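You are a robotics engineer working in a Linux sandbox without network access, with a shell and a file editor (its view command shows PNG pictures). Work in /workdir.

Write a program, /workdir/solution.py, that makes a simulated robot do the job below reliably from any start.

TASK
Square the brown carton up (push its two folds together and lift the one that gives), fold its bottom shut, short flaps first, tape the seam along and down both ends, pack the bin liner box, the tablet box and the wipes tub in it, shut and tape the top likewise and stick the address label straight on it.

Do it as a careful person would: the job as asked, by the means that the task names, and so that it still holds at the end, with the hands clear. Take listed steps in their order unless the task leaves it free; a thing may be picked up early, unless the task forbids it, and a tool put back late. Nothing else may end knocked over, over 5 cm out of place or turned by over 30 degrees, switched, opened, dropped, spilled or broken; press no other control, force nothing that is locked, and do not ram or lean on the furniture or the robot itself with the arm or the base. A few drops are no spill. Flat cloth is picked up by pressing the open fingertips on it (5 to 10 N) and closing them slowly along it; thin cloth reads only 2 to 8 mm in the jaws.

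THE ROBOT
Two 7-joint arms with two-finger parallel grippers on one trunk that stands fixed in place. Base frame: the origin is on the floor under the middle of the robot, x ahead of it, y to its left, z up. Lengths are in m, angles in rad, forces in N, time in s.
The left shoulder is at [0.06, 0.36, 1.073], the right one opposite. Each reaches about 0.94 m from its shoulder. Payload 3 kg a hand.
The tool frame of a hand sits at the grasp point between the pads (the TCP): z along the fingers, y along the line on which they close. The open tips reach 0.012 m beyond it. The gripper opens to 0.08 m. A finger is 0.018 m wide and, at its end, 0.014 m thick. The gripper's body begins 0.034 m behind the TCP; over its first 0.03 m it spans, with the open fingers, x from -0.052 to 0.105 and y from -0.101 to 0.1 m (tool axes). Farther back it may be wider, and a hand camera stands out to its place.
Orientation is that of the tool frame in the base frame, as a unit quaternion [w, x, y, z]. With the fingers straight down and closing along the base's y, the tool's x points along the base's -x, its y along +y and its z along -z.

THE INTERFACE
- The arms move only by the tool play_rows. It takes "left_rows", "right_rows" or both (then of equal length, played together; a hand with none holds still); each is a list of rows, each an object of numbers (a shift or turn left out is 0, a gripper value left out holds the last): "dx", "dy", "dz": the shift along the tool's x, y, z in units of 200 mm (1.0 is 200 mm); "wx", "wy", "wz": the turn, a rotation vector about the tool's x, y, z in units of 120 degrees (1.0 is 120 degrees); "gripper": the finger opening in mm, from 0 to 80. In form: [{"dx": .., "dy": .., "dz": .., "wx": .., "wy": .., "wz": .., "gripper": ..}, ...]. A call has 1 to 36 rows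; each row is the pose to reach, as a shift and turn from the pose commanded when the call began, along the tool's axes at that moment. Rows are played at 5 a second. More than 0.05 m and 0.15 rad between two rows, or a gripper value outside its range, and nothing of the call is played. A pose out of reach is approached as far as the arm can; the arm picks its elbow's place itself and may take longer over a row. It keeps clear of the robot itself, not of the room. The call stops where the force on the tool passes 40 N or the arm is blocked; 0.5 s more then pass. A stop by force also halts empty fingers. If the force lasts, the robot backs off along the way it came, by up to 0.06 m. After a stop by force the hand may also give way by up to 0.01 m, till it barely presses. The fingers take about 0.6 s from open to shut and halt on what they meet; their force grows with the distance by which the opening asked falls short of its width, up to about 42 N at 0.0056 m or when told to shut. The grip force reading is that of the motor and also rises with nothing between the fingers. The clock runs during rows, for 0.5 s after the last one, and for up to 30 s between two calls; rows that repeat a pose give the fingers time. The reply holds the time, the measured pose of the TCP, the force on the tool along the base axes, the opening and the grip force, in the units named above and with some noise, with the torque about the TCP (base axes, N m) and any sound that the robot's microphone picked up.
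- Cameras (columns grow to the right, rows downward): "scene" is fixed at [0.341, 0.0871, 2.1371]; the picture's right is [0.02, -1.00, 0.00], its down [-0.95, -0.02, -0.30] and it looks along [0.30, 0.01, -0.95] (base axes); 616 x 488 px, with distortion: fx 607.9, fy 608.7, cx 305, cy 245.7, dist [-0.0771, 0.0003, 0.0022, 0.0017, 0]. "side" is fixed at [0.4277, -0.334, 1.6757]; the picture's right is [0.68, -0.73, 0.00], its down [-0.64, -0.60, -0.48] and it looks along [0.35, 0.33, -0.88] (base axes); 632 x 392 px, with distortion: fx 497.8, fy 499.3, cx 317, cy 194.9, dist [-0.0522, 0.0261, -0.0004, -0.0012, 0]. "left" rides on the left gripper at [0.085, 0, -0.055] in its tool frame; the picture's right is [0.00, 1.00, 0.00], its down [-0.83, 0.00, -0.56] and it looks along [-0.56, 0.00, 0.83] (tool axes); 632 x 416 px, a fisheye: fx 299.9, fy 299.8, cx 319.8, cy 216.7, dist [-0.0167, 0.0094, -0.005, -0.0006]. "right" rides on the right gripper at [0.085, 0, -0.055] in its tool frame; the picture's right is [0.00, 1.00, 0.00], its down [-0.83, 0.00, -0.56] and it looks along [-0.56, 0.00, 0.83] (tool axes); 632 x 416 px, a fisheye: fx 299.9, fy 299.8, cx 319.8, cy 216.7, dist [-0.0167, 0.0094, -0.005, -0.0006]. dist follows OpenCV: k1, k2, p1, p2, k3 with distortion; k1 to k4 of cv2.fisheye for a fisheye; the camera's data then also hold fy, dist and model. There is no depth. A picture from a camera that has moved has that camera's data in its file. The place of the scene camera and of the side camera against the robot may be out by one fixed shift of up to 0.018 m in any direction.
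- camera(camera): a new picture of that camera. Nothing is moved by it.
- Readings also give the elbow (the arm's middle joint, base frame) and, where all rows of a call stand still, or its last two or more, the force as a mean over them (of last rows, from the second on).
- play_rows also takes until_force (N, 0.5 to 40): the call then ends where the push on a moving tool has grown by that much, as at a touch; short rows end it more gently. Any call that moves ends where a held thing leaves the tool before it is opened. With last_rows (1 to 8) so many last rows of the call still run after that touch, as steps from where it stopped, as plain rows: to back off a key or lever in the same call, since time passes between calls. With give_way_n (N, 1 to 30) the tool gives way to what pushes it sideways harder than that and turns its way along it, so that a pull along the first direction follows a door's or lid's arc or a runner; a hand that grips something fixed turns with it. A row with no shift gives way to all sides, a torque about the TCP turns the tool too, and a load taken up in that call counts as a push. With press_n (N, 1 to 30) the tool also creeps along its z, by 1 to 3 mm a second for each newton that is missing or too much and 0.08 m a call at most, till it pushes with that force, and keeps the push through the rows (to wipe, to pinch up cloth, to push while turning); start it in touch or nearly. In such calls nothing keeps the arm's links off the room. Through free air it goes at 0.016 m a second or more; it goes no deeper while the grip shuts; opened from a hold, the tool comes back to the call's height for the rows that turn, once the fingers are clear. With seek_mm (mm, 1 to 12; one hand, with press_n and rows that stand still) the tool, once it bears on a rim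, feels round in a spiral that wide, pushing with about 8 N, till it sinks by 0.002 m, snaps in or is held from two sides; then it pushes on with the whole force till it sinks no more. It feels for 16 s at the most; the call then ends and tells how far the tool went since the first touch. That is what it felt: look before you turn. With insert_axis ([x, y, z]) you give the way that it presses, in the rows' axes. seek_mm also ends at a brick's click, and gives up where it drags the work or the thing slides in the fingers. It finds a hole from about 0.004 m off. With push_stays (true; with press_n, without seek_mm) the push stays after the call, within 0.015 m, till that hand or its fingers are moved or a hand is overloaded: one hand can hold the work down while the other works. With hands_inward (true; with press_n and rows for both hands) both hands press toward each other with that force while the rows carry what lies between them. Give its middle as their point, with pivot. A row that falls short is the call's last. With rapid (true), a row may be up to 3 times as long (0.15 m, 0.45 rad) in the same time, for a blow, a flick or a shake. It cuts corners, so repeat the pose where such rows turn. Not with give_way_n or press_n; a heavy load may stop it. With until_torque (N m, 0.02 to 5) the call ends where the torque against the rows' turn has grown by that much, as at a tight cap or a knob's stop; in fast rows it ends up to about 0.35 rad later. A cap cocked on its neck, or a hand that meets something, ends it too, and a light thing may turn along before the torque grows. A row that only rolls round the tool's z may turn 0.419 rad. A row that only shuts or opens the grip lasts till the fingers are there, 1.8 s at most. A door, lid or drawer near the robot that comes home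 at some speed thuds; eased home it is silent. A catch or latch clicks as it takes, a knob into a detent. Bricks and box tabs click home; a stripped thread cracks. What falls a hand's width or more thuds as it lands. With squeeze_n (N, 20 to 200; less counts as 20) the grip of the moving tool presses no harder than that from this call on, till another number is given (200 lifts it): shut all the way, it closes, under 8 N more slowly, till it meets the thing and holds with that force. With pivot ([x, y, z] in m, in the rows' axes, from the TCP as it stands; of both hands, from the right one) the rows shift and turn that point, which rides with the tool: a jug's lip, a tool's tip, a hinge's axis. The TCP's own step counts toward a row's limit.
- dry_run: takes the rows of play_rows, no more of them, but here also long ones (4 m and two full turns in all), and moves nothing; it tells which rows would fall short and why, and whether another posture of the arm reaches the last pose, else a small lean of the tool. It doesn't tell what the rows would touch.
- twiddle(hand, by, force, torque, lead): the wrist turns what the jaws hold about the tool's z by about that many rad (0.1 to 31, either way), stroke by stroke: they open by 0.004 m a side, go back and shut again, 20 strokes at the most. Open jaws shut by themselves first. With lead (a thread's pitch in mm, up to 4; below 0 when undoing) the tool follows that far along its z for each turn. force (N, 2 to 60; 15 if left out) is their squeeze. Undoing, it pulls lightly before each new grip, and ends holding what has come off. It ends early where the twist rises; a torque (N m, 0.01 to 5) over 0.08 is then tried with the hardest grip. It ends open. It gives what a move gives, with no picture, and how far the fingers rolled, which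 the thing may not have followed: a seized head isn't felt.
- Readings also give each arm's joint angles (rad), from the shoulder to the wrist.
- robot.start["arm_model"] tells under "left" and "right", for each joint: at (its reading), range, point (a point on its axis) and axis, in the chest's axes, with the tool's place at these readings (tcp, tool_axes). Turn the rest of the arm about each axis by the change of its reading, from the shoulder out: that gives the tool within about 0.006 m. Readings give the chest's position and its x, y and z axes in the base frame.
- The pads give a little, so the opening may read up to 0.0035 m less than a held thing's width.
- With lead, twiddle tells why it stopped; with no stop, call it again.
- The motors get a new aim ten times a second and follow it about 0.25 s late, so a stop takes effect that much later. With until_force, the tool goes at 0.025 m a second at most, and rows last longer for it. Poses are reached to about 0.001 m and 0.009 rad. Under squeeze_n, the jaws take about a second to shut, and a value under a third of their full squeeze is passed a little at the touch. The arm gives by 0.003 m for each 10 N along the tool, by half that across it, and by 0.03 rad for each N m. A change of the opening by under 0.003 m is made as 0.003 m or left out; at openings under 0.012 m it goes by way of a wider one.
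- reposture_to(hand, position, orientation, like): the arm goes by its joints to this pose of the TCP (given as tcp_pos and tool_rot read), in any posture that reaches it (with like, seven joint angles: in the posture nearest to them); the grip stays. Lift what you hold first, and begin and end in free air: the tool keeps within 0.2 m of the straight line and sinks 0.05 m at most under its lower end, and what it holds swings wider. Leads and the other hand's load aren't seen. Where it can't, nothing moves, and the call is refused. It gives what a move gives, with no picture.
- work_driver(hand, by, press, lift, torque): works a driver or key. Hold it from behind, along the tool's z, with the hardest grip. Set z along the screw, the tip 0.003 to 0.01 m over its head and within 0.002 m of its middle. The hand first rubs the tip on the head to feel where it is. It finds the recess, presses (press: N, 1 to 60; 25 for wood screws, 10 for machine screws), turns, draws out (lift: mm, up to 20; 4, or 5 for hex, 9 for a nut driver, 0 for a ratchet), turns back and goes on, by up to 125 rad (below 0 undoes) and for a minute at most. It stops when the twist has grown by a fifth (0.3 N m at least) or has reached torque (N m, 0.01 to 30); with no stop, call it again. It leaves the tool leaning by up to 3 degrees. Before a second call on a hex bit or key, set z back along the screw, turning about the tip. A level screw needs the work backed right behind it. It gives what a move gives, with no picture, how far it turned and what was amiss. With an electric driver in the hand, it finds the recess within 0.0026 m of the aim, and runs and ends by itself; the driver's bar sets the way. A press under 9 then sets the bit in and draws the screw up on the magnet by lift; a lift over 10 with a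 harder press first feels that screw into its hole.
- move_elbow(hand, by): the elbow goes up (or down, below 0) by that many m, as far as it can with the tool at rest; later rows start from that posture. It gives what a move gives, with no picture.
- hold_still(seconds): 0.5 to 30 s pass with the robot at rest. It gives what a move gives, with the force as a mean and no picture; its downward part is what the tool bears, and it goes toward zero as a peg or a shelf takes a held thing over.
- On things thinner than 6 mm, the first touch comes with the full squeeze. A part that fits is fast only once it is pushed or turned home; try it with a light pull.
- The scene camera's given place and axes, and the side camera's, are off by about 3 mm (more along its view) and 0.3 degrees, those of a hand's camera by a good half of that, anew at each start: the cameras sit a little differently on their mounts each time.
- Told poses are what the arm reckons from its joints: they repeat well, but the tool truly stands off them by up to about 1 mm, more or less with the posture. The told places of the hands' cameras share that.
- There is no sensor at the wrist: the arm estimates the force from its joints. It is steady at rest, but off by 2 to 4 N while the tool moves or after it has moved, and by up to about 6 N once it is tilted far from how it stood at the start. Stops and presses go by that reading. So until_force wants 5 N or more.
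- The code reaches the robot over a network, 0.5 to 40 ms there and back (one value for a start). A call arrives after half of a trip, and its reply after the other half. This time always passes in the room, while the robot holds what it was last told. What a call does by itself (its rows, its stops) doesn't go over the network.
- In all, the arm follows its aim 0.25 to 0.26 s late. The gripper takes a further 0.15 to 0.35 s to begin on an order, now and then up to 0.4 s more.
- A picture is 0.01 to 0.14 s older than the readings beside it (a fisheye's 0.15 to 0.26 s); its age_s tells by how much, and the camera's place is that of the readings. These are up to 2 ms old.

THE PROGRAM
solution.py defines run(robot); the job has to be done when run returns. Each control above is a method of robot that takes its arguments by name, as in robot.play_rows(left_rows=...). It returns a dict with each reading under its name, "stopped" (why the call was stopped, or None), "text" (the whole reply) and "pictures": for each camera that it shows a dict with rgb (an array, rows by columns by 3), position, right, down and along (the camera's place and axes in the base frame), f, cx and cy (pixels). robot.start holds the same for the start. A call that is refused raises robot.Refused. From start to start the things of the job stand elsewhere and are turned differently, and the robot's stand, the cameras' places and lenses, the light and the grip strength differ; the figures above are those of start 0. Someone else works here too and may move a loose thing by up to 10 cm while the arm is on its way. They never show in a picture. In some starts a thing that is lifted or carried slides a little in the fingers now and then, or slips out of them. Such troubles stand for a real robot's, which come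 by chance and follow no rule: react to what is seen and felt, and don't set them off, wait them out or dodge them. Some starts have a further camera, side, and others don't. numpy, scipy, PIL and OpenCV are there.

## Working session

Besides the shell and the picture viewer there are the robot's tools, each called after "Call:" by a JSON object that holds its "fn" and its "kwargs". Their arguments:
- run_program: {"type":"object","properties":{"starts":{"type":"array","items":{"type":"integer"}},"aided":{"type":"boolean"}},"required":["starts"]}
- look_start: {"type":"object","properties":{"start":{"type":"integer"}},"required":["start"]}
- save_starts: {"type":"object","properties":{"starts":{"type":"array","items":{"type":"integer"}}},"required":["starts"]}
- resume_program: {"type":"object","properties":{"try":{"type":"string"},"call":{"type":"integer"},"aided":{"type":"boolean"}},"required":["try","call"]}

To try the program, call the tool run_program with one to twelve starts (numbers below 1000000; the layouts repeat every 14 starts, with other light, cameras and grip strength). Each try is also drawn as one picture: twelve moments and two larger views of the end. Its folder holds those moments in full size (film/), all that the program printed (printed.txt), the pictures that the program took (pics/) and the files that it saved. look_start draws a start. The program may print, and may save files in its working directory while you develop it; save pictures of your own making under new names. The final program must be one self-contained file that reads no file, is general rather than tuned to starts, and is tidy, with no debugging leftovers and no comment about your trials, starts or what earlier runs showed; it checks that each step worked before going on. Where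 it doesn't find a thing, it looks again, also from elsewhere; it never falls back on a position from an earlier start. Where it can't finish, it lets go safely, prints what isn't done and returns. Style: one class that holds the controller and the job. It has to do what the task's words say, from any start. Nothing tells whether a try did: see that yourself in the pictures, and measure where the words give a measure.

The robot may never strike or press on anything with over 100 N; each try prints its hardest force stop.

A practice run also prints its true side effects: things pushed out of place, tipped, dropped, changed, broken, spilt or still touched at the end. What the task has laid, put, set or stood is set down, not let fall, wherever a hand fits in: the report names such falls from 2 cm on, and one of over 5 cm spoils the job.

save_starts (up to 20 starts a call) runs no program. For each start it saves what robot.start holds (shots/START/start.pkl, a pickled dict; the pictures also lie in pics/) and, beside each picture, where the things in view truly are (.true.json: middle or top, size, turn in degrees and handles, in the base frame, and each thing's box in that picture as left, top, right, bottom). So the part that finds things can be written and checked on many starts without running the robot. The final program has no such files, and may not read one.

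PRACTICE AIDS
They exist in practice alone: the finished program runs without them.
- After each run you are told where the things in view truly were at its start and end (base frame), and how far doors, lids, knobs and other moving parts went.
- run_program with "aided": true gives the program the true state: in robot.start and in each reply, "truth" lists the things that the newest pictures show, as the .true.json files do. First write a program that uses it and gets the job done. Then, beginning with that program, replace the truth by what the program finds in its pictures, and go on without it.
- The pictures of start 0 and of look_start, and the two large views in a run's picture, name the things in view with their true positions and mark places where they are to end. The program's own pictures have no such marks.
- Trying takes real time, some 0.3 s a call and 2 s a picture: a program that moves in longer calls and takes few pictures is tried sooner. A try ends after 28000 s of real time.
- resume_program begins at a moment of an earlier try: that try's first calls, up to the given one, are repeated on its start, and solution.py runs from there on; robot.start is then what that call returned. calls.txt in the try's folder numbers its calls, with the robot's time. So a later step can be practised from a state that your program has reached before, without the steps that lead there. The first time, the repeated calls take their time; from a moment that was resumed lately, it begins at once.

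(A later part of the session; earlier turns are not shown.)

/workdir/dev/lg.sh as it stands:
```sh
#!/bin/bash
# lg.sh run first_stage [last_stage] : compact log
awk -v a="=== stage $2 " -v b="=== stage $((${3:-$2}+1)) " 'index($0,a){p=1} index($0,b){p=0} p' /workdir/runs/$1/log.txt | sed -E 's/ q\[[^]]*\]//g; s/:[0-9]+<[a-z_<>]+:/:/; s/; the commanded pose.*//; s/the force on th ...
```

Call:
{"fn": "run_program", "kwargs": {"starts": [48,49,50,51,52,53,54,55], "aided": true}}

```text
start 48: the program ran to its end; ended at 959 s after 396 calls; force stops 0; side effects: none; picture: runs/073_start48/film.png
truly, at the start (base frame, m): brown carton middle [0.646, 0.1, 0.752], turned -79.0 degrees; bin liner box middle [0.703, 0.341, 0.772], turned 162.0 degrees; brown carton inside top [0.603, 0.092, 0.828], turned -79.0 degrees; tablet box middle [0.812, 0.156, 0.775], turned -143.0 degrees; wipes tub middle [0.591, 0.268, 0.785], turned -71.0 degrees; address label middle [0.832, 0.295, 0.825], turned -81.0 degrees; brown carton right wall middle [0.681, -0.082, 0.754], turned to 2.0 degrees (shut 90.0, open 0.0); brown carton right bottom flap middle [0.597, -0.097, 0.754], turned to -0.0 degrees (shut 90.0, open 0.0); brown carton back wall middle [0.674, -0.047, 0.761], turned to 178.0 degrees (shut 90.0, open 0.0); brown carton back bottom flap middle [0.587, -0.063, 0.761], turned to 0.0 degrees (shut 90.0, open 0.0); brown carton right top flap middle [0.764, -0.066, 0.754], turned to -0.0 degrees (shut 90.0, open 0.0); brown carton back top flap middle [0.762, -0.03, 0.761], turned to 0.0 degrees (shut 90.0, open 0.0); brown carton front bottom flap middle [0.559, 0.084, 0.752], turned to 0.0 degrees (shut 90.0, open 0.0)
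truly, at the end (base frame, m): brown carton middle [0.662, -0.164, 0.802], turned -179.0 degrees; bin liner box middle [0.595, -0.101, 0.78], turned 91.0 degrees; brown carton inside top [0.66, -0.087, 0.758], turned -179.0 degrees; tablet box middle [0.673, -0.115, 0.778], turned 92.0 degrees; wipes tub middle [0.658, -0.046, 0.789], turned 21.0 degrees; address label middle [0.651, -0.05, 0.855], turned -89.0 degrees; brown carton back top flap middle [0.658, -0.049, 0.853], turned to 90.2 degrees (shut 90.0, open 0.0); brown carton front top flap middle [0.661, -0.126, 0.853], turned to 90.2 degrees (shut 90.0, open 0.0); brown carton back wall middle [0.657, -0.01, 0.802], turned to 90.8 degrees (shut 90.0, open 0.0); brown carton right top flap middle [0.586, -0.088, 0.849], turned to 89.9 degrees (shut 90.0, open 0.0); brown carton left top flap middle [0.733, -0.086, 0.849], turned to 89.9 degrees (shut 90.0, open 0.0); brown carton right wall middle [0.548, -0.089, 0.802], turned to 89.2 degrees (shut 90.0, open 0.0); brown carton back bottom flap middle [0.658, -0.049, 0.752], turned to 90.0 degrees (shut 90.0, open 0.0); brown carton left wall middle [0.771, -0.085, 0.802], turned to 89.2 degrees (shut 90.0, open 0.0); brown carton front bottom flap middle [0.661, -0.126, 0.752], turned to 90.0 degrees (shut 90.0, open 0.0); brown carton right bottom flap middle [0.586, -0.088, 0.755], turned to 89.7 degrees (shut 90.0, open 0.0)
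truly, parts that move: brown carton right wall turns from 90 (shut) to 0 (open) degrees: 2 at the start, 2 to 133.9 on the way, 89.2 at the end; brown carton right bottom flap turns from 90 (shut) to 0 (open) degrees: -0 at the start, -0 to 107.4 on the way, 89.7 at the end; brown carton back wall turns from 90 (shut) to 0 (open) degrees: 178 at the start, 46.1 to 178 on the way, 90.8 at the end; brown carton back bottom flap turns from 90 (shut) to 0 (open) degrees: 0 at the start, -75 to 90.3 on the way, 90 at the end; brown carton right top flap turns from 90 (shut) to 0 (open) degrees: -0 at the start, -0.3 to 108.1 on the way, 89.9 at the end; brown carton back top flap turns from 90 (shut) to 0 (open) degrees: 0 at the start, -73.5 to 90.3 on the way, 90.2 at the end; brown carton front bottom flap turns from 90 (shut) to 0 (open) degrees: 0 at the start, -75.8 to 90.3 on the way, 90 at the end; brown carton left wall turns from 90 (shut) to 0 (open) degrees: 2 at the start, 2 to 133.9 on the way, 89.2 at the end
trouble in taping the top : the tape gun is caught at the far edge
The carton is packed, taped and labelled.

start 49: the program ran to its end; ended at 987 s after 412 calls; force stops 0; side effects: none; picture: runs/073_start49/film.png
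truly, at the start (base frame, m): bin liner box middle [0.742, 0.263, 0.772], turned -175.0 degrees; brown carton inside top [0.678, 0.037, 0.828], turned -96.0 degrees; tablet box middle [0.892, 0.251, 0.775], turned 127.0 degrees; wipes tub middle [0.637, 0.224, 0.785], turned 139.0 degrees; address label middle [0.775, 0.393, 0.825], turned -63.0 degrees; brown carton back bottom flap middle [0.617, -0.107, 0.761], turned to 0.0 degrees (shut 90.0, open 0.0); brown carton right bottom flap middle [0.618, -0.143, 0.754], turned to -0.0 degrees (shut 90.0, open 0.0); brown carton back wall middle [0.706, -0.117, 0.761], turned to 178.0 degrees (shut 90.0, open 0.0); brown carton right wall middle [0.702, -0.152, 0.754], turned to 2.0 degrees (shut 90.0, open 0.0); brown carton front bottom flap middle [0.634, 0.042, 0.752], turned to 0.0 degrees (shut 90.0, open 0.0); brown carton right top flap middle [0.786, -0.161, 0.754], turned to -0.0 degrees (shut 90.0, open 0.0); brown carton left bottom flap middle [0.641, 0.076, 0.758], turned to 0.0 degrees (shut 90.0, open 0.0); brown carton back top flap middle [0.794, -0.127, 0.761], turned to 0.0 degrees (shut 90.0, open 0.0); brown carton left wall middle [0.726, 0.067, 0.758], turned to 2.0 degrees (shut 90.0, open 0.0); brown carton front top flap middle [0.81, 0.022, 0.752], turned to 0.0 degrees (shut 90.0, open 0.0)
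truly, at the end (base frame, m): brown carton middle [0.666, -0.133, 0.802], turned -178.0 degrees; bin liner box middle [0.6, -0.069, 0.78], turned 92.0 degrees; brown carton inside top [0.664, -0.056, 0.758], turned -178.0 degrees; tablet box middle [0.674, -0.081, 0.778], turned -88.0 degrees; wipes tub middle [0.656, -0.014, 0.789], turned -131.0 degrees; address label middle [0.653, -0.021, 0.855], turned -88.0 degrees; brown carton back top flap middle [0.661, -0.017, 0.853], turned to 90.2 degrees (shut 90.0, open 0.0); brown carton front top flap middle [0.665, -0.094, 0.853], turned to 90.2 degrees (shut 90.0, open 0.0); brown carton back wall middle [0.66, 0.021, 0.802], turned to 90.6 degrees (shut 90.0, open 0.0); brown carton right top flap middle [0.589, -0.058, 0.849], turned to 89.9 degrees (shut 90.0, open 0.0); brown carton left top flap middle [0.737, -0.054, 0.849], turned to 89.9 degrees (shut 90.0, open 0.0); brown carton right wall middle [0.551, -0.059, 0.802], turned to 89.4 degrees (shut 90.0, open 0.0); brown carton left wall middle [0.775, -0.052, 0.802], turned to 89.4 degrees (shut 90.0, open 0.0); brown carton back bottom flap middle [0.661, -0.017, 0.752], turned to 90.0 degrees (shut 90.0, open 0.0); brown carton front bottom flap middle [0.665, -0.094, 0.752], turned to 90.0 degrees (shut 90.0, open 0.0); brown carton left bottom flap middle [0.737, -0.054, 0.755], turned to 89.7 degrees (shut 90.0, open 0.0)
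truly, parts that move: brown carton back bottom flap turns from 90 (shut) to 0 (open) degrees: 0 at the start, -74.7 to 90.3 on the way, 90 at the end; brown carton right bottom flap turns from 90 (shut) to 0 (open) degrees: -0 at the start, -0 to 107.2 on the way, 89.7 at the end; brown carton back wall turns from 90 (shut) to 0 (open) degrees: 178 at the start, 45.5 to 178 on the way, 90.6 at the end; brown carton right wall turns from 90 (shut) to 0 (open) degrees: 2 at the start, 2 to 134.5 on the way, 89.4 at the end; brown carton front bottom flap turns from 90 (shut) to 0 (open) degrees: 0 at the start, -75.2 to 90.3 on the way, 90 at the end; brown carton right top flap turns from 90 (shut) to 0 (open) degrees: -0 at the start, -0 to 106.9 on the way, 89.9 at the end; brown carton left bottom flap turns from 90 (shut) to 0 (open) degrees: 0 at the start, 0 to 108.2 on the way, 89.7 at the end; brown carton back top flap turns from 90 (shut) to 0 (open) degrees: 0 at the start, -73.8 to 90.3 on the way, 90.2 at the end
trouble in packing the goods : the arm was stopped: stopped in row 5 (left hand): the held thing left the tool; the commanded pose is now the
The carton is packed, taped and labelled.

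start 50: the program ran to its end; ended at 895 s after 364 calls; force stops 0; side effects: none; picture: runs/073_start50/film.png
truly, at the start (base frame, m): brown carton middle [0.653, 0.034, 0.752], turned -91.0 degrees; bin liner box middle [0.627, 0.339, 0.772], turned -10.0 degrees; brown carton inside top [0.608, 0.035, 0.828], turned -91.0 degrees; tablet box middle [0.71, 0.444, 0.775], turned -8.0 degrees; wipes tub middle [0.618, 0.255, 0.785], turned -163.0 degrees; address label middle [0.791, 0.294, 0.825], turned -88.0 degrees; brown carton back bottom flap middle [0.562, -0.114, 0.761], turned to 0.0 degrees (shut 90.0, open 0.0); brown carton right bottom flap middle [0.565, -0.149, 0.754], turned to -0.0 degrees (shut 90.0, open 0.0); brown carton front bottom flap middle [0.564, 0.036, 0.752], turned to 0.0 degrees (shut 90.0, open 0.0); brown carton left bottom flap middle [0.568, 0.071, 0.758], turned to 0.0 degrees (shut 90.0, open 0.0); brown carton back wall middle [0.65, -0.115, 0.761], turned to 178.0 degrees (shut 90.0, open 0.0); brown carton right wall middle [0.65, -0.151, 0.754], turned to 2.0 degrees (shut 90.0, open 0.0); brown carton left wall middle [0.653, 0.07, 0.758], turned to 2.0 degrees (shut 90.0, open 0.0); brown carton back top flap middle [0.739, -0.117, 0.761], turned to 0.0 degrees (shut 90.0, open 0.0); brown carton right top flap middle [0.735, -0.152, 0.754], turned to -0.0 degrees (shut 90.0, open 0.0); brown carton front top flap middle [0.741, 0.033, 0.752], turned to 0.0 degrees (shut 90.0, open 0.0)
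truly, at the end (base frame, m): brown carton middle [0.665, -0.118, 0.802], turned -178.0 degrees; bin liner box middle [0.596, -0.054, 0.78], turned -88.0 degrees; brown carton inside top [0.662, -0.041, 0.758], turned -178.0 degrees; tablet box middle [0.671, -0.067, 0.778], turned -88.0 degrees; wipes tub middle [0.658, 0.003, 0.789], turned -131.0 degrees; address label middle [0.653, -0.003, 0.855], turned -88.0 degrees; brown carton back top flap middle [0.658, -0.003, 0.853], turned to 90.3 degrees (shut 90.0, open 0.0); brown carton front top flap middle [0.663, -0.08, 0.853], turned to 90.2 degrees (shut 90.0, open 0.0); brown carton back wall middle [0.656, 0.036, 0.802], turned to 91.2 degrees (shut 90.0, open 0.0); brown carton left top flap middle [0.734, -0.039, 0.849], turned to 90.0 degrees (shut 90.0, open 0.0); brown carton right top flap middle [0.587, -0.043, 0.849], turned to 90.0 degrees (shut 90.0, open 0.0); brown carton right wall middle [0.549, -0.045, 0.802], turned to 88.8 degrees (shut 90.0, open 0.0); brown carton left wall middle [0.772, -0.037, 0.802], turned to 88.8 degrees (shut 90.0, open 0.0); brown carton back bottom flap middle [0.658, -0.003, 0.752], turned to 90.0 degrees (shut 90.0, open 0.0); brown carton front bottom flap middle [0.663, -0.08, 0.752], turned to 90.0 degrees (shut 90.0, open 0.0); brown carton left bottom flap middle [0.734, -0.039, 0.755], turned to 89.7 degrees (shut 90.0, open 0.0)
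truly, parts that move: brown carton back bottom flap turns from 90 (shut) to 0 (open) degrees: 0 at the start, -74.3 to 90.3 on the way, 90 at the end; brown carton right bottom flap turns from 90 (shut) to 0 (open) degrees: -0 at the start, -0 to 107.3 on the way, 89.7 at the end; brown carton front bottom flap turns from 90 (shut) to 0 (open) degrees: 0 at the start, -74.8 to 90.3 on the way, 90 at the end; brown carton left bottom flap turns from 90 (shut) to 0 (open) degrees: 0 at the start, 0 to 107 on the way, 89.7 at the end; brown carton back wall turns from 90 (shut) to 0 (open) degrees: 178 at the start, 45.6 to 178 on the way, 91.2 at the end; brown carton right wall turns from 90 (shut) to 0 (open) degrees: 2 at the start, 2 to 134.4 on the way, 88.8 at the end; brown carton left wall turns from 90 (shut) to 0 (open) degrees: 2 at the start, 2 to 134.4 on the way, 88.8 at the end; brown carton back top flap turns from 90 (shut) to 0 (open) degrees: 0 at the start, -75 to 90.3 on the way, 90.3 at the end
The carton is packed, taped and labelled.

start 51: the program ran to its end; ended at 1108 s after 519 calls; force stops 0; side effects: none; picture: runs/073_start51/film.png
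truly, at the start (base frame, m): brown carton middle [0.732, -0.021, 0.752], turned -92.0 degrees; bin liner box middle [0.76, 0.286, 0.772], turned -50.0 degrees; brown carton inside top [0.688, -0.019, 0.828], turned -92.0 degrees; tablet box middle [0.76, 0.159, 0.775], turned 72.0 degrees; wipes tub middle [0.586, 0.172, 0.785], turned -101.0 degrees; address label middle [0.935, 0.221, 0.825], turned -111.0 degrees; brown carton back bottom flap middle [0.637, -0.167, 0.761], turned to 0.0 degrees (shut 90.0, open 0.0); brown carton right bottom flap middle [0.64, -0.202, 0.754], turned to -0.0 degrees (shut 90.0, open 0.0); brown carton back wall middle [0.726, -0.171, 0.761], turned to 178.0 degrees (shut 90.0, open 0.0); brown carton right wall middle [0.725, -0.206, 0.754], turned to 2.0 degrees (shut 90.0, open 0.0); brown carton right top flap middle [0.809, -0.21, 0.754], turned to -0.0 degrees (shut 90.0, open 0.0); brown carton back top flap middle [0.815, -0.175, 0.761], turned to 0.0 degrees (shut 90.0, open 0.0); brown carton front bottom flap middle [0.644, -0.017, 0.752], turned to 0.0 degrees (shut 90.0, open 0.0); brown carton left bottom flap middle [0.649, 0.017, 0.758], turned to 0.0 degrees (shut 90.0, open 0.0); brown carton left wall middle [0.734, 0.014, 0.758], turned to 2.0 degrees (shut 90.0, open 0.0); brown carton front top flap middle [0.821, -0.025, 0.752], turned to 0.0 degrees (shut 90.0, open 0.0)
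truly, at the end (base frame, m): brown carton middle [0.66, -0.137, 0.802], turned 179.0 degrees; bin liner box middle [0.595, -0.071, 0.78], turned 90.0 degrees; brown carton inside top [0.661, -0.06, 0.758], turned 179.0 degrees; tablet box middle [0.668, -0.09, 0.779], turned 89.0 degrees; wipes tub middle [0.588, 0.328, 0.774], turned -165.0 degrees; address label middle [0.935, 0.221, 0.825], turned -111.0 degrees; brown carton front top flap middle [0.66, -0.163, 0.881], turned to -42.6 degrees (shut 90.0, open 0.0); brown carton right top flap middle [0.548, -0.059, 0.887], turned to 0.0 degrees (shut 90.0, open 0.0); brown carton back top flap middle [0.659, 0.043, 0.881], turned to -43.1 degrees (shut 90.0, open 0.0); brown carton left top flap middle [0.77, -0.061, 0.887], turned to 1.3 degrees (shut 90.0, open 0.0); brown carton right wall middle [0.548, -0.059, 0.802], turned to 88.9 degrees (shut 90.0, open 0.0); brown carton front bottom flap middle [0.66, -0.099, 0.752], turned to 90.1 degrees (shut 90.0, open 0.0); brown carton right bottom flap middle [0.586, -0.059, 0.755], turned to 89.8 degrees (shut 90.0, open 0.0); brown carton back wall middle [0.659, 0.017, 0.802], turned to 91.1 degrees (shut 90.0, open 0.0); brown carton left wall middle [0.771, -0.061, 0.802], turned to 88.9 degrees (shut 90.0, open 0.0); red tape gun middle [0.838, -0.461, 0.779], turned 3.0 degrees
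truly, parts that move: brown carton back bottom flap turns from 90 (shut) to 0 (open) degrees: 0 at the start, -75.4 to 90.3 on the way, 90.1 at the end; brown carton right bottom flap turns from 90 (shut) to 0 (open) degrees: -0 at the start, -0 to 107.3 on the way, 89.8 at the end; brown carton back wall turns from 90 (shut) to 0 (open) degrees: 178 at the start, 45.1 to 178 on the way, 91.1 at the end; brown carton right wall turns from 90 (shut) to 0 (open) degrees: 2 at the start, 2 to 134.9 on the way, 88.9 at the end; brown carton right top flap turns from 90 (shut) to 0 (open) degrees: -0 at the start, -0 to -0 on the way, 0 at the end; brown carton back top flap turns from 90 (shut) to 0 (open) degrees: 0 at the start, -75 to 4.6 on the way, -43.1 at the end; brown carton front bottom flap turns from 90 (shut) to 0 (open) degrees: 0 at the start, -74.5 to 90.3 on the way, 90.1 at the end; brown carton left bottom flap turns from 90 (shut) to 0 (open) degrees: 0 at the start, 0 to 107.3 on the way, 89.8 at the end
trouble in making room : the arm was stopped: stopped in row 5 (left hand): the held thing left the tool; the commanded pose is now the
trouble in making room : not found: wipes tub
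trouble in packing the goods : the arm was stopped: stopped in row 5 (left hand): the held thing left the tool; the commanded pose is now the
trouble in packing the goods : the arm was stopped: stopped in row 5 (left hand): the held thing left the tool; the commanded pose is now the
trouble in packing the goods : the arm was stopped: stopped in row 12 (left hand): the held thing left the tool; the commanded pose is now th
trouble in packing the goods : not found: wipes tub
trouble in packing the goods : not found: wipes tub
trouble in packing the goods : not found: wipes tub
trouble in packing the goods : not found: wipes tub
trouble in packing the goods : not found: wipes tub
trouble in packing the goods : not found: wipes tub
trouble in packing the goods : not found: wipes tub
Given up because not found: wipes tub. Not done: packing the goods; folding the short top flaps; folding the long top flaps; taping the top; sticking the label on; pressing the label down straight; putting the tape gun back

start 52: the program ran to its end; ended at 922 s after 391 calls; force stops 0; side effects: none; picture: runs/073_start52/film.png
truly, at the start (base frame, m): brown carton middle [0.668, -0.026, 0.752], turned -93.0 degrees; bin liner box middle [0.742, 0.334, 0.772], turned -53.0 degrees; brown carton inside top [0.623, -0.024, 0.828], turned -93.0 degrees; tablet box middle [0.717, 0.171, 0.775], turned -47.0 degrees; wipes tub middle [0.622, 0.192, 0.785], turned -139.0 degrees; address label middle [0.851, 0.253, 0.825], turned -91.0 degrees; brown carton back bottom flap middle [0.571, -0.171, 0.761], turned to 0.0 degrees (shut 90.0, open 0.0); brown carton right bottom flap middle [0.573, -0.206, 0.754], turned to -0.0 degrees (shut 90.0, open 0.0); brown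 carton back wall middle [0.66, -0.176, 0.761], turned to 178.0 degrees (shut 90.0, open 0.0); brown carton right wall middle [0.658, -0.211, 0.754], turned to 2.0 degrees (shut 90.0, open 0.0); brown carton front bottom flap middle [0.579, -0.021, 0.752], turned to 0.0 degrees (shut 90.0, open 0.0); brown carton left bottom flap middle [0.585, 0.014, 0.758], turned to 0.0 degrees (shut 90.0, open 0.0); brown carton back top flap middle [0.749, -0.18, 0.761], turned to 0.0 degrees (shut 90.0, open 0.0); brown carton right top flap middle [0.743, -0.215, 0.754], turned to -0.0 degrees (shut 90.0, open 0.0); brown carton left wall middle [0.669, 0.009, 0.758], turned to 2.0 degrees (shut 90.0, open 0.0); brown carton front top flap middle [0.756, -0.031, 0.752], turned to 0.0 degrees (shut 90.0, open 0.0)
truly, at the end (base frame, m): brown carton middle [0.665, -0.134, 0.802], turned -179.0 degrees; brown carton inside top [0.664, -0.058, 0.758], turned -179.0 degrees; tablet box middle [0.674, -0.084, 0.778], turned 90.0 degrees; wipes tub middle [0.658, -0.014, 0.789], turned -49.0 degrees; address label middle [0.654, -0.022, 0.855], turned -89.0 degrees; brown carton back top flap middle [0.662, -0.019, 0.853], turned to 90.2 degrees (shut 90.0, open 0.0); brown carton front top flap middle [0.665, -0.096, 0.853], turned to 90.2 degrees (shut 90.0, open 0.0); brown carton back wall middle [0.662, 0.019, 0.802], turned to 90.7 degrees (shut 90.0, open 0.0); brown carton right top flap middle [0.59, -0.058, 0.849], turned to 89.9 degrees (shut 90.0, open 0.0); brown carton left top flap middle [0.737, -0.057, 0.849], turned to 89.9 degrees (shut 90.0, open 0.0); brown carton back bottom flap middle [0.662, -0.019, 0.752], turned to 90.0 degrees (shut 90.0, open 0.0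); brown carton right wall middle [0.552, -0.059, 0.802], turned to 89.3 degrees (shut 90.0, open 0.0); brown carton left wall middle [0.775, -0.056, 0.802], turned to 89.3 degrees (shut 90.0, open 0.0); brown carton front bottom flap middle [0.665, -0.096, 0.752], turned to 90.0 degrees (shut 90.0, open 0.0); brown carton right bottom flap middle [0.59, -0.058, 0.755], turned to 89.7 degrees (shut 90.0, open 0.0); brown carton left bottom flap middle [0.737, -0.057, 0.755], turned to 89.7 degrees (shut 90.0, open 0.0)
truly, parts that move: brown carton back bottom flap turns from 90 (shut) to 0 (open) degrees: 0 at the start, -75.5 to 90.3 on the way, 90 at the end; brown carton right bottom flap turns from 90 (shut) to 0 (open) degrees: -0 at the start, -0 to 107.5 on the way, 89.7 at the end; brown carton back wall turns from 90 (shut) to 0 (open) degrees: 178 at the start, 45.5 to 178 on the way, 90.7 at the end; brown carton right wall turns from 90 (shut) to 0 (open) degrees: 2 at the start, 2 to 134.5 on the way, 89.3 at the end; brown carton front bottom flap turns from 90 (shut) to 0 (open) degrees: 0 at the start, -74.9 to 90.3 on the way, 90 at the end; brown carton left bottom flap turns from 90 (shut) to 0 (open) degrees: 0 at the start, 0 to 107.3 on the way, 89.7 at the end; brown carton back top flap turns from 90 (shut) to 0 (open) degrees: 0 at the start, -74.8 to 90.3 on the way, 90.2 at the end; brown carton right top flap turns from 90 (shut) to 0 (open) degrees: -0 at the start, -0.4 to 107.6 on the way, 89.9 at the end
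The carton is packed, taped and labelled.

start 53: the program ran to its end; ended at 859 s after 355 calls; force stops 0; side effects: none; picture: runs/073_start53/film.png
truly, at the start (base frame, m): brown carton middle [0.683, 0.018, 0.752], turned -90.0 degrees; bin liner box middle [0.695, 0.217, 0.772], turned -25.0 degrees; brown carton inside top [0.639, 0.019, 0.828], turned -90.0 degrees; tablet box middle [0.757, 0.425, 0.775], turned -90.0 degrees; wipes tub middle [0.592, 0.198, 0.785], turned 127.0 degrees; address label middle [0.875, 0.31, 0.825], turned -90.0 degrees; brown carton back bottom flap middle [0.594, -0.131, 0.761], turned to 0.0 degrees (shut 90.0, open 0.0); brown carton right bottom flap middle [0.597, -0.166, 0.754], turned to -0.0 degrees (shut 90.0, open 0.0); brown carton back wall middle [0.683, -0.131, 0.761], turned to 178.0 degrees (shut 90.0, open 0.0); brown carton right wall middle [0.682, -0.167, 0.754], turned to 2.0 degrees (shut 90.0, open 0.0); brown carton front bottom flap middle [0.595, 0.019, 0.752], turned to 0.0 degrees (shut 90.0, open 0.0); brown carton left bottom flap middle [0.599, 0.054, 0.758], turned to 0.0 degrees (shut 90.0, open 0.0); brown carton back top flap middle [0.771, -0.132, 0.761], turned to 0.0 degrees (shut 90.0, open 0.0); brown carton right top flap middle [0.767, -0.167, 0.754], turned to -0.0 degrees (shut 90.0, open 0.0); brown carton left wall middle [0.684, 0.054, 0.758], turned to 2.0 degrees (shut 90.0, open 0.0); brown carton front top flap middle [0.772, 0.018, 0.752], turned to 0.0 degrees (shut 90.0, open 0.0)
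truly, at the end (base frame, m): brown carton middle [0.671, -0.155, 0.802], turned -178.0 degrees; bin liner box middle [0.604, -0.095, 0.78], turned 92.0 degrees; brown carton inside top [0.669, -0.078, 0.758], turned -178.0 degrees; tablet box middle [0.679, -0.106, 0.778], turned -89.0 degrees; wipes tub middle [0.664, -0.037, 0.789], turned -141.0 degrees; address label middle [0.657, -0.041, 0.855], turned -87.0 degrees; brown carton front top flap middle [0.67, -0.116, 0.853], turned to 90.2 degrees (shut 90.0, open 0.0); brown carton back top flap middle [0.663, -0.039, 0.853], turned to 90.2 degrees (shut 90.0, open 0.0); brown carton back wall middle [0.662, -0.001, 0.803], turned to 91.9 degrees (shut 90.0, open 0.0); brown carton right top flap middle [0.593, -0.079, 0.849], turned to 89.9 degrees (shut 90.0, open 0.0); brown carton left top flap middle [0.74, -0.077, 0.849], turned to 89.9 degrees (shut 90.0, open 0.0); red tape gun middle [0.751, -0.385, 0.779], turned 11.0 degrees; brown carton right wall middle [0.554, -0.081, 0.803], turned to 88.1 degrees (shut 90.0, open 0.0); brown carton left wall middle [0.778, -0.074, 0.803], turned to 88.1 degrees (shut 90.0, open 0.0); brown carton front bottom flap middle [0.67, -0.116, 0.752], turned to 89.9 degrees (shut 90.0, open 0.0); brown carton back bottom flap middle [0.663, -0.039, 0.752], turned to 89.9 degrees (shut 90.0, open 0.0)
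truly, parts that move: brown carton back bottom flap turns from 90 (shut) to 0 (open) degrees: 0 at the start, -73.5 to 90.1 on the way, 89.9 at the end; brown carton right bottom flap turns from 90 (shut) to 0 (open) degrees: -0 at the start, -0 to 107.4 on the way, 89.7 at the end; brown carton back wall turns from 90 (shut) to 0 (open) degrees: 178 at the start, 46.2 to 178 on the way, 91.9 at the end; brown carton right wall turns from 90 (shut) to 0 (open) degrees: 2 at the start, 2 to 133.8 on the way, 88.1 at the end; brown carton front bottom flap turns from 90 (shut) to 0 (open) degrees: 0 at the start, -74.1 to 90.1 on the way, 89.9 at the end; brown carton left bottom flap turns from 90 (shut) to 0 (open) degrees: 0 at the start, -0.8 to 106.3 on the way, 89.7 at the end; brown carton back top flap turns from 90 (shut) to 0 (open) degrees: 0 at the start, -76 to 90.3 on the way, 90.2 at the end; brown carton right top flap turns from 90 (shut) to 0 (open) degrees: -0 at the start, -0 to 107.5 on the way, 89.9 at the end
The carton is packed, taped and labelled.

start 54: the program ran to its end; ended at 905 s after 381 calls; force stops 1, the hardest at 40 N; side effects: none; picture: runs/073_start54/film.png
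truly, at the start (base frame, m): brown carton middle [0.688, 0.049, 0.752], turned -94.0 degrees; bin liner box middle [0.84, 0.413, 0.772], turned -102.0 degrees; brown carton inside top [0.643, 0.052, 0.828], turned -94.0 degrees; tablet box middle [0.767, 0.232, 0.775], turned -97.0 degrees; wipes tub middle [0.627, 0.227, 0.785], turned -112.0 degrees; address label middle [0.917, 0.241, 0.825], turned -97.0 degrees; brown carton back bottom flap middle [0.589, -0.094, 0.761], turned to 0.0 degrees (shut 90.0, open 0.0); brown carton right bottom flap middle [0.59, -0.129, 0.754], turned to -0.0 degrees (shut 90.0, open 0.0); brown carton front bottom flap middle [0.599, 0.055, 0.752], turned to 0.0 degrees (shut 90.0, open 0.0); brown carton back wall middle [0.677, -0.1, 0.761], turned to 178.0 degrees (shut 90.0, open 0.0); brown carton left bottom flap middle [0.605, 0.09, 0.758], turned to 0.0 degrees (shut 90.0, open 0.0); brown carton right wall middle [0.675, -0.135, 0.754], turned to 2.0 degrees (shut 90.0, open 0.0); brown carton left wall middle [0.69, 0.084, 0.758], turned to 2.0 degrees (shut 90.0, open 0.0); brown carton back top flap middle [0.766, -0.106, 0.761], turned to 0.0 degrees (shut 90.0, open 0.0); brown carton right top flap middle [0.76, -0.141, 0.754], turned to -0.0 degrees (shut 90.0, open 0.0); brown carton front top flap middle [0.776, 0.043, 0.752], turned to 0.0 degrees (shut 90.0, open 0.0)
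truly, at the end (base frame, m): brown carton middle [0.663, -0.132, 0.802], turned -180.0 degrees; bin liner box middle [0.598, -0.068, 0.78], turned 90.0 degrees; brown carton inside top [0.662, -0.055, 0.758], turned -180.0 degrees; tablet box middle [0.673, -0.084, 0.778], turned -90.0 degrees; wipes tub middle [0.66, -0.015, 0.789], turned -21.0 degrees; address label middle [0.653, -0.02, 0.855], turned -89.0 degrees; brown carton back top flap middle [0.659, -0.016, 0.853], turned to 90.2 degrees (shut 90.0, open 0.0); brown carton front top flap middle [0.662, -0.093, 0.853], turned to 90.2 degrees (shut 90.0, open 0.0); brown carton back wall middle [0.658, 0.022, 0.802], turned to 91.3 degrees (shut 90.0, open 0.0); brown carton right top flap middle [0.587, -0.055, 0.849], turned to 89.9 degrees (shut 90.0, open 0.0); brown carton left top flap middle [0.734, -0.055, 0.849], turned to 89.9 degrees (shut 90.0, open 0.0); brown carton back bottom flap middle [0.659, -0.016, 0.752], turned to 90.0 degrees (shut 90.0, open 0.0); brown carton right wall middle [0.549, -0.056, 0.802], turned to 88.7 degrees (shut 90.0, open 0.0); brown carton left wall middle [0.772, -0.054, 0.802], turned to 88.7 degrees (shut 90.0, open 0.0); brown carton front bottom flap middle [0.662, -0.093, 0.752], turned to 90.0 degrees (shut 90.0, open 0.0); brown carton right bottom flap middle [0.587, -0.055, 0.755], turned to 89.7 degrees (shut 90.0, open 0.0)
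truly, parts that move: brown carton back bottom flap turns from 90 (shut) to 0 (open) degrees: 0 at the start, -74.6 to 90.3 on the way, 90 at the end; brown carton right bottom flap turns from 90 (shut) to 0 (open) degrees: -0 at the start, -0 to 106.3 on the way, 89.7 at the end; brown carton front bottom flap turns from 90 (shut) to 0 (open) degrees: 0 at the start, -73.9 to 90.3 on the way, 90 at the end; brown carton back wall turns from 90 (shut) to 0 (open) degrees: 178 at the start, 45.6 to 178 on the way, 91.3 at the end; brown carton left bottom flap turns from 90 (shut) to 0 (open) degrees: 0 at the start, 0 to 106.5 on the way, 89.7 at the end; brown carton right wall turns from 90 (shut) to 0 (open) degrees: 2 at the start, 2 to 134.4 on the way, 88.7 at the end; brown carton left wall turns from 90 (shut) to 0 (open) degrees: 2 at the start, 2 to 134.4 on the way, 88.7 at the end; brown carton back top flap turns from 90 (shut) to 0 (open) degrees: 0 at the start, -75 to 90.3 on the way, 90.2 at the end
trouble in taping the bottom : the arm was stopped: stopped in row 20 (right hand): the force on the tool passed its limit at 40 N (the readi
The carton is packed, taped and labelled.

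start 55: the program ran to its end; ended at 945 s after 394 calls; force stops 0; side effects: none; picture: runs/073_start55/film.png
truly, at the start (base frame, m): brown carton middle [0.711, -0.105, 0.752], turned -84.0 degrees; bin liner box middle [0.743, 0.15, 0.772], turned 139.0 degrees; brown carton inside top [0.667, -0.11, 0.828], turned -84.0 degrees; tablet box middle [0.583, 0.156, 0.775], turned 70.0 degrees; wipes tub middle [0.654, 0.302, 0.785], turned -14.0 degrees; address label middle [0.953, 0.193, 0.825], turned -68.0 degrees; brown carton back bottom flap middle [0.64, -0.264, 0.761], turned to 0.0 degrees (shut 90.0, open 0.0); brown carton front bottom flap middle [0.623, -0.115, 0.752], turned to 0.0 degrees (shut 90.0, open 0.0); brown carton back wall middle [0.728, -0.254, 0.761], turned to 178.0 degrees (shut 90.0, open 0.0); brown carton left bottom flap middle [0.623, -0.08, 0.758], turned to 0.0 degrees (shut 90.0, open 0.0); brown carton right bottom flap middle [0.648, -0.298, 0.754], turned to -0.0 degrees (shut 90.0, open 0.0); brown carton left wall middle [0.707, -0.07, 0.758], turned to 2.0 degrees (shut 90.0, open 0.0); brown carton right wall middle [0.732, -0.289, 0.754], turned to 2.0 degrees (shut 90.0, open 0.0); brown carton back top flap middle [0.817, -0.244, 0.761], turned to 0.0 degrees (shut 90.0, open 0.0); brown carton front top flap middle [0.8, -0.095, 0.752], turned to 0.0 degrees (shut 90.0, open 0.0); brown carton left top flap middle [0.792, -0.06, 0.758], turned to 0.0 degrees (shut 90.0, open 0.0)
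truly, at the end (base frame, m): brown carton middle [0.665, -0.136, 0.802], turned -179.0 degrees; bin liner box middle [0.6, -0.073, 0.78], turned -89.0 degrees; brown carton inside top [0.664, -0.059, 0.758], turned -179.0 degrees; tablet box middle [0.674, -0.087, 0.778], turned 91.0 degrees; wipes tub middle [0.662, -0.018, 0.789], turned 142.0 degrees; address label middle [0.653, -0.022, 0.855], turned -89.0 degrees; brown carton back top flap middle [0.661, -0.021, 0.853], turned to 90.2 degrees (shut 90.0, open 0.0); brown carton front top flap middle [0.664, -0.098, 0.853], turned to 90.2 degrees (shut 90.0, open 0.0); brown carton back wall middle [0.66, 0.017, 0.802], turned to 90.9 degrees (shut 90.0, open 0.0); brown carton right top flap middle [0.589, -0.06, 0.849], turned to 89.9 degrees (shut 90.0, open 0.0); brown carton left top flap middle [0.736, -0.059, 0.849], turned to 89.9 degrees (shut 90.0, open 0.0); brown carton back bottom flap middle [0.661, -0.021, 0.752], turned to 90.0 degrees (shut 90.0, open 0.0); brown carton left wall middle [0.774, -0.058, 0.802], turned to 89.1 degrees (shut 90.0, open 0.0); brown carton right wall middle [0.551, -0.061, 0.802], turned to 89.1 degrees (shut 90.0, open 0.0); brown carton front bottom flap middle [0.664, -0.098, 0.752], turned to 90.0 degrees (shut 90.0, open 0.0); brown carton right bottom flap middle [0.589, -0.06, 0.755], turned to 89.7 degrees (shut 90.0, open 0.0)
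truly, parts that move: brown carton back bottom flap turns from 90 (shut) to 0 (open) degrees: 0 at the start, -73.8 to 90.3 on the way, 90 at the end; brown carton front bottom flap turns from 90 (shut) to 0 (open) degrees: 0 at the start, -74.8 to 90.3 on the way, 90 at the end; brown carton back wall turns from 90 (shut) to 0 (open) degrees: 178 at the start, 45.3 to 178 on the way, 90.9 at the end; brown carton left bottom flap turns from 90 (shut) to 0 (open) degrees: 0 at the start, 0 to 107.3 on the way, 89.7 at the end; brown carton right bottom flap turns from 90 (shut) to 0 (open) degrees: -0 at the start, -0 to 108.1 on the way, 89.7 at the end; brown carton left wall turns from 90 (shut) to 0 (open) degrees: 2 at the start, 2 to 134.7 on the way, 89.1 at the end; brown carton right wall turns from 90 (shut) to 0 (open) degrees: 2 at the start, 2 to 134.7 on the way, 89.1 at the end; brown carton back top flap turns from 90 (shut) to 0 (open) degrees: 0 at the start, -74.5 to 90.3 on the way, 90.2 at the end
trouble in packing the goods : the arm was stopped: stopped in row 12 (left hand): the held thing left the tool; the commanded pose is now th
The carton is packed, taped and labelled.
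```

```bash
cd /workdir/dev && python3 st_far.py 73; ./lg.sh 073_start54 8 | sed -E 's/ T\[[^]]*\]//' | cut -c1-200 | sed -n '1,40p'
```

```text
073_start48 bot ex+3.4 ey+1.5 sk-2.2 [58.0 -1.0 0.6] g35 x802 z1121 F[0.5 -0.6 6.9] w21.9 T0.40 | x769 z1121 F[1.6 -0.5 5.4] w21.9 T0.18 
073_start48 top ex+1.1 ey+1.4 sk-0.3 [58.0 1.1 0.6] g34 x793 z1041 F[5.5 -1.9 -3.1] w22.9 T-0.82 | x761 z1042 F[5.5 -1.0 -3.8] w25.8 T-1.16 CAUGHT
073_start48 top ex+1.6 ey+0.7 sk-0.1 [58.0 -0.2 1.4] g36 x790 z1046 F[0.8 -0.3 9.5] w21.9 T0.20 | x758 z1047 F[1.7 -0.9 7.3] w21.9 T0.34 
073_start49 bot ex+3.0 ey+1.9 sk-0.8 [58.0 0.3 0.1] g23 x807 z1120 F[-2.1 -0.2 5.9] w22.0 T0.25 | x774 z1120 F[-0.6 -2.0 5.6] w21.9 T0.20 
073_start49 top ex+1.2 ey+1.8 sk0.4 [58.0 -0.5 -0.0] g23 x792 z1047 F[-2.8 -0.6 5.4] w22.0 T0.19 | x760 z1047 F[-2.1 -0.7 5.5] w22.0 T0.24 
073_start50 bot ex+2.3 ey+2.5 sk-3.0 [58.0 1.0 0.5] g39 x794 z1121 F[4.6 -1.6 6.3] w21.9 T0.00 | x762 z1121 F[3.9 -1.7 4.8] w21.9 T0.04 
073_start50 top ex-0.9 ey+2.5 sk-0.5 [58.0 1.1 0.8] g39 x792 z1047 F[2.2 -2.8 5.6] w21.9 T0.15 | x759 z1047 F[3.2 -3.6 7.2] w21.9 T0.05 
073_start51 bot ex+4.7 ey+1.6 sk-1.7 [58.0 -0.6 0.8] g39 x800 z1119 F[0.6 3.6 1.9] w21.8 T0.42 | x767 z1120 F[2.2 2.5 1.2] w21.8 T0.38 
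073_start52 bot ex+2.6 ey+1.9 sk-1.7 [58.0 0.6 -0.5] g22 x798 z1120 F[1.5 1.5 4.2] w22.0 T0.64 | x766 z1119 F[1.3 0.4 3.2] w22.0 T0.40 
073_start52 top ex+1.9 ey+1.4 sk0.1 [58.0 0.8 0.2] g22 x793 z1046 F[0.8 0.4 6.8] w22.0 T0.71 | x760 z1046 F[1.3 -0.2 8.1] w22.0 T0.56 
073_start53 bot ex+4.8 ey+1.8 sk-3.1 [57.7 -0.4 0.8] g32 x797 z1120 F[0.7 -0.7 9.1] w21.8 T0.28 | x764 z1120 F[0.7 -1.8 8.0] w21.8 T0.04 
073_start53 top ex-0.4 ey+1.5 sk0.8 [58.0 0.4 0.8] g31 x795 z1046 F[1.6 -0.7 11.1] w21.8 T0.28 | x763 z1045 F[0.5 -1.8 9.1] w21.8 T0.22 
073_start54 bot ex+3.2 ey+1.3 sk-1.7 [58.0 0.7 0.4] g23 x797 z1119 F[1.3 -3.7 6.0] w22.0 T0.32 | x765 z1119 F[2.0 -3.9 5.0] w22.0 T0.38 
073_start54 top ex+0.1 ey+1.7 sk1.0 [58.0 1.2 -0.5] g23 x792 z1046 F[2.2 -4.4 4.0] w22.0 T0.33 | x760 z1046 F[1.9 -4.5 4.4] w22.0 T0.33 
073_start55 bot ex+3.5 ey+1.7 sk-2.6 [58.0 -0.4 0.9] g44 x797 z1120 F[-0.6 -5.2 4.7] w21.8 T-0.11 | x764 z1120 F[0.4 -3.7 5.4] w21.8 T0.06 
073_start55 top ex+1.1 ey+0.7 sk-0.1 [58.0 -0.9 -1.1] g44 x793 z1045 F[0.3 -1.9 6.0] w21.8 T0.18 | x761 z1046 F[-1.0 -4.1 7.7] w21.8 T-0.02 
=== stage 8 taping the bottom after call 123
124 t318 travel:608  |l [663 114 1087] F[0.1 0.0 0.1] w80.1 g0 |r [662 -225 1086] F[-1.3 -0.5 -1.5] w80.1 g0 T[0.14 0.04 -0.13]
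   FIT ('[662.0 -54.8]', '[1.8 -1.5 53.6 51.3 90.0 90.0]') sc 0.82
   TRUE front [0.664, -0.131, 0.876] yaw 2.0 tilt 90 inside [0.662, -0.054, 0.921] bB=52.6 fB=50.5 lB=88.0 rB=88.1 bT=2.0 bW=91.3 lW=88.7 rW=88.7
127 t323 travel:1238  |l [570 -58 1003] F[-1.3 0.3 -0.1] w75.9 g0 |r [662 -285 1066] F[0.9 -0.3 -0.7] w80.1 g0 T[0.22 0.38 -0.16]
128 t325 hold_flaps_shut:1249  |l [570 -57 982] F[0.0 0.5 -1.7] w69.1 g0
129 t326 hold_flaps_shut:1249  |l [570 -57 976] F[0.2 -0.6 1.3] w58.1 g0
130 t327 hold_flaps_shut:1249  |l [570 -57 968] F[-0.7 0.0 2.7] w47.3 g0
131 t328 hold_flaps_shut:1249  |l [571 -58 958] F[-0.1 -0.4 4.4] w37.8 g0
132 t329 hold_flaps_shut:1249  |l [570 -58 941] F[0.7 -0.2 10.4] w33.0 g0
   FIT ('[665.2 -51.7]', '[0.9 -1.7 90.0 90.0 90.0 90.0]') sc 0.88
   TRUE front [0.663, -0.13, 0.876] yaw 1.0 tilt 90 inside [0.662, -0.053, 0.921] bB=90.3 fB=90.1 lB=90.0 rB=90.0 bT=1.7 bW=91.3 lW=88.7 rW=88.7
135 t334 travel:1204  |r [756 -402 920] F[-1.5 2.0 -1.3] w80.1 g0
   SPOT tape gun True [ 0.6969 -0.4105  6.6653  0.307   0.125   0.058 ] sc 1.00 err [-2.1 0.5] 0.7 z0.779 tilt 0
137 t336 take_gun:1250  |l [570 -58 941] F[1.0 -0.5 10.0] w33.0 g0 |r [754 -404 840] F[-1.0 0.6 0.2] w36.3 g0 T[-0.03 -0.13 0.00]
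138 t339 take_gun:1250  |l [570 -58 941] F[0.9 -0.7 9.9] w33.0 g0 |r [755 -404 780] F[0.8 1.9 0.5] w36.3 g0 T[-0.09 0.24 0.06]
139 t340 jaws:1210  |r [755 -404 780] F[-0.1 0.5 -0.4] w22.0 g23
140 t346 take_gun:1250  |l [570 -58 941] F[0.7 -0.4 10.3] w33.2 g0 |r [740 -380 970] F[0.7 -3.6 -6.2] w22.0 g23 T[0.02 0.41 0.04]
   HOLD [58.0 0.7 0.4] sc 0.99
142 t353 lay_strip:1303  |l [570 -58 941] F[0.4 -1.0 10.1] w33.4 g0 |r [797 -49 1119] F[1.3 -3.7 6.0] w22.0 g23 T[-0.24 0.32 -0.03]
     >> heard: rip, rip, rip
143 t355 run_roller:1259  |l [570 -58 941] F[0.4 -1.1 9.8] w33.4 g0 |r [765 -50 1119] F[2.0 -3.9 5.0] w22.0 g23 T[-0.12 0.38 0.03]
     >> heard: rip
144 t356 lay_strip:1303  |l [570 -58 966] F[-0.5 0.5 0.1] w33.9 g0
145 t360 lay_strip:1303  |l [644 2 953] F[-0.2 0.2 -0.5] w0.0 g18
146 t362 lay_strip:1303  |l [644 2 944] F[-2.9 0.7 16.9] w0.0 g18
147 t366 run_roller:1266  |l [644 2 944] F[-3.2 0.4 17.4] w0.0 g18 |r [610 -52 1119] F[2.0 -2.9 4.5] w22.0 g23 T[-0.32 0.22 0.14]
     >> heard: rip, rip, rip
148 t369 run_roller:1267  |l [644 2 944] F[-2.8 0.2 17.1] w0.0 g18 |r [441 -55 1067] F[0.9 -3.7 1.4] w22.0 g23 T[-0.02 -0.35 -0.06]
149 t372 run_roller:1270  |l [647 3 944] F[4.2 0.1 15.6] w0.0 g18 |r [370 -55 953] F[-9.2 -3.4 -1.2] w22.4 g23 T[-0.49 0.98 -0.23]
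     >> heard: rip, rip
150 t376 run_roller:1272  |l [647 3 944] F[3.5 0.5 15.9] w0.0 g18 |r [452 -55 1029] F[-2.6 -3.5 -6.5] w22.4 g23 T[-0.19 0.62 -0.20]
     >> heard: rip, snap
151 t380 put_gun_back:1275  |l [647 3 944] F[0.4 0.9 2.9] w0.0 g18 |r [740 -382 958] F[-0.8 -1.7 -0.2] w22.0 g23 T[0.04 0.40 -0.03]
     >> stopped in row 20 (right hand): the force on the tool passed its limit at 40 N (the readings are from after the stop)
!!! TROUBLE the arm was stopped: stopped in row 20 (right hand): the force on the tool passed its limit at 40 N (the readings are from after the stop)
152 t387 put_gun_back:1414  |r [756 -403 808] F[-1.4 0.7 -3.2] w22.0 g23
153 t390 put_gun_back:1414  |r [757 -403 777] F[-1.4 1.6 0.3] w22.0 g23
     >> stopped in row 9 (right hand): touch
154 t391 jaws:554  |r [757 -404 777] F[0.0 0.5 -1.6] w36.1 g0
```

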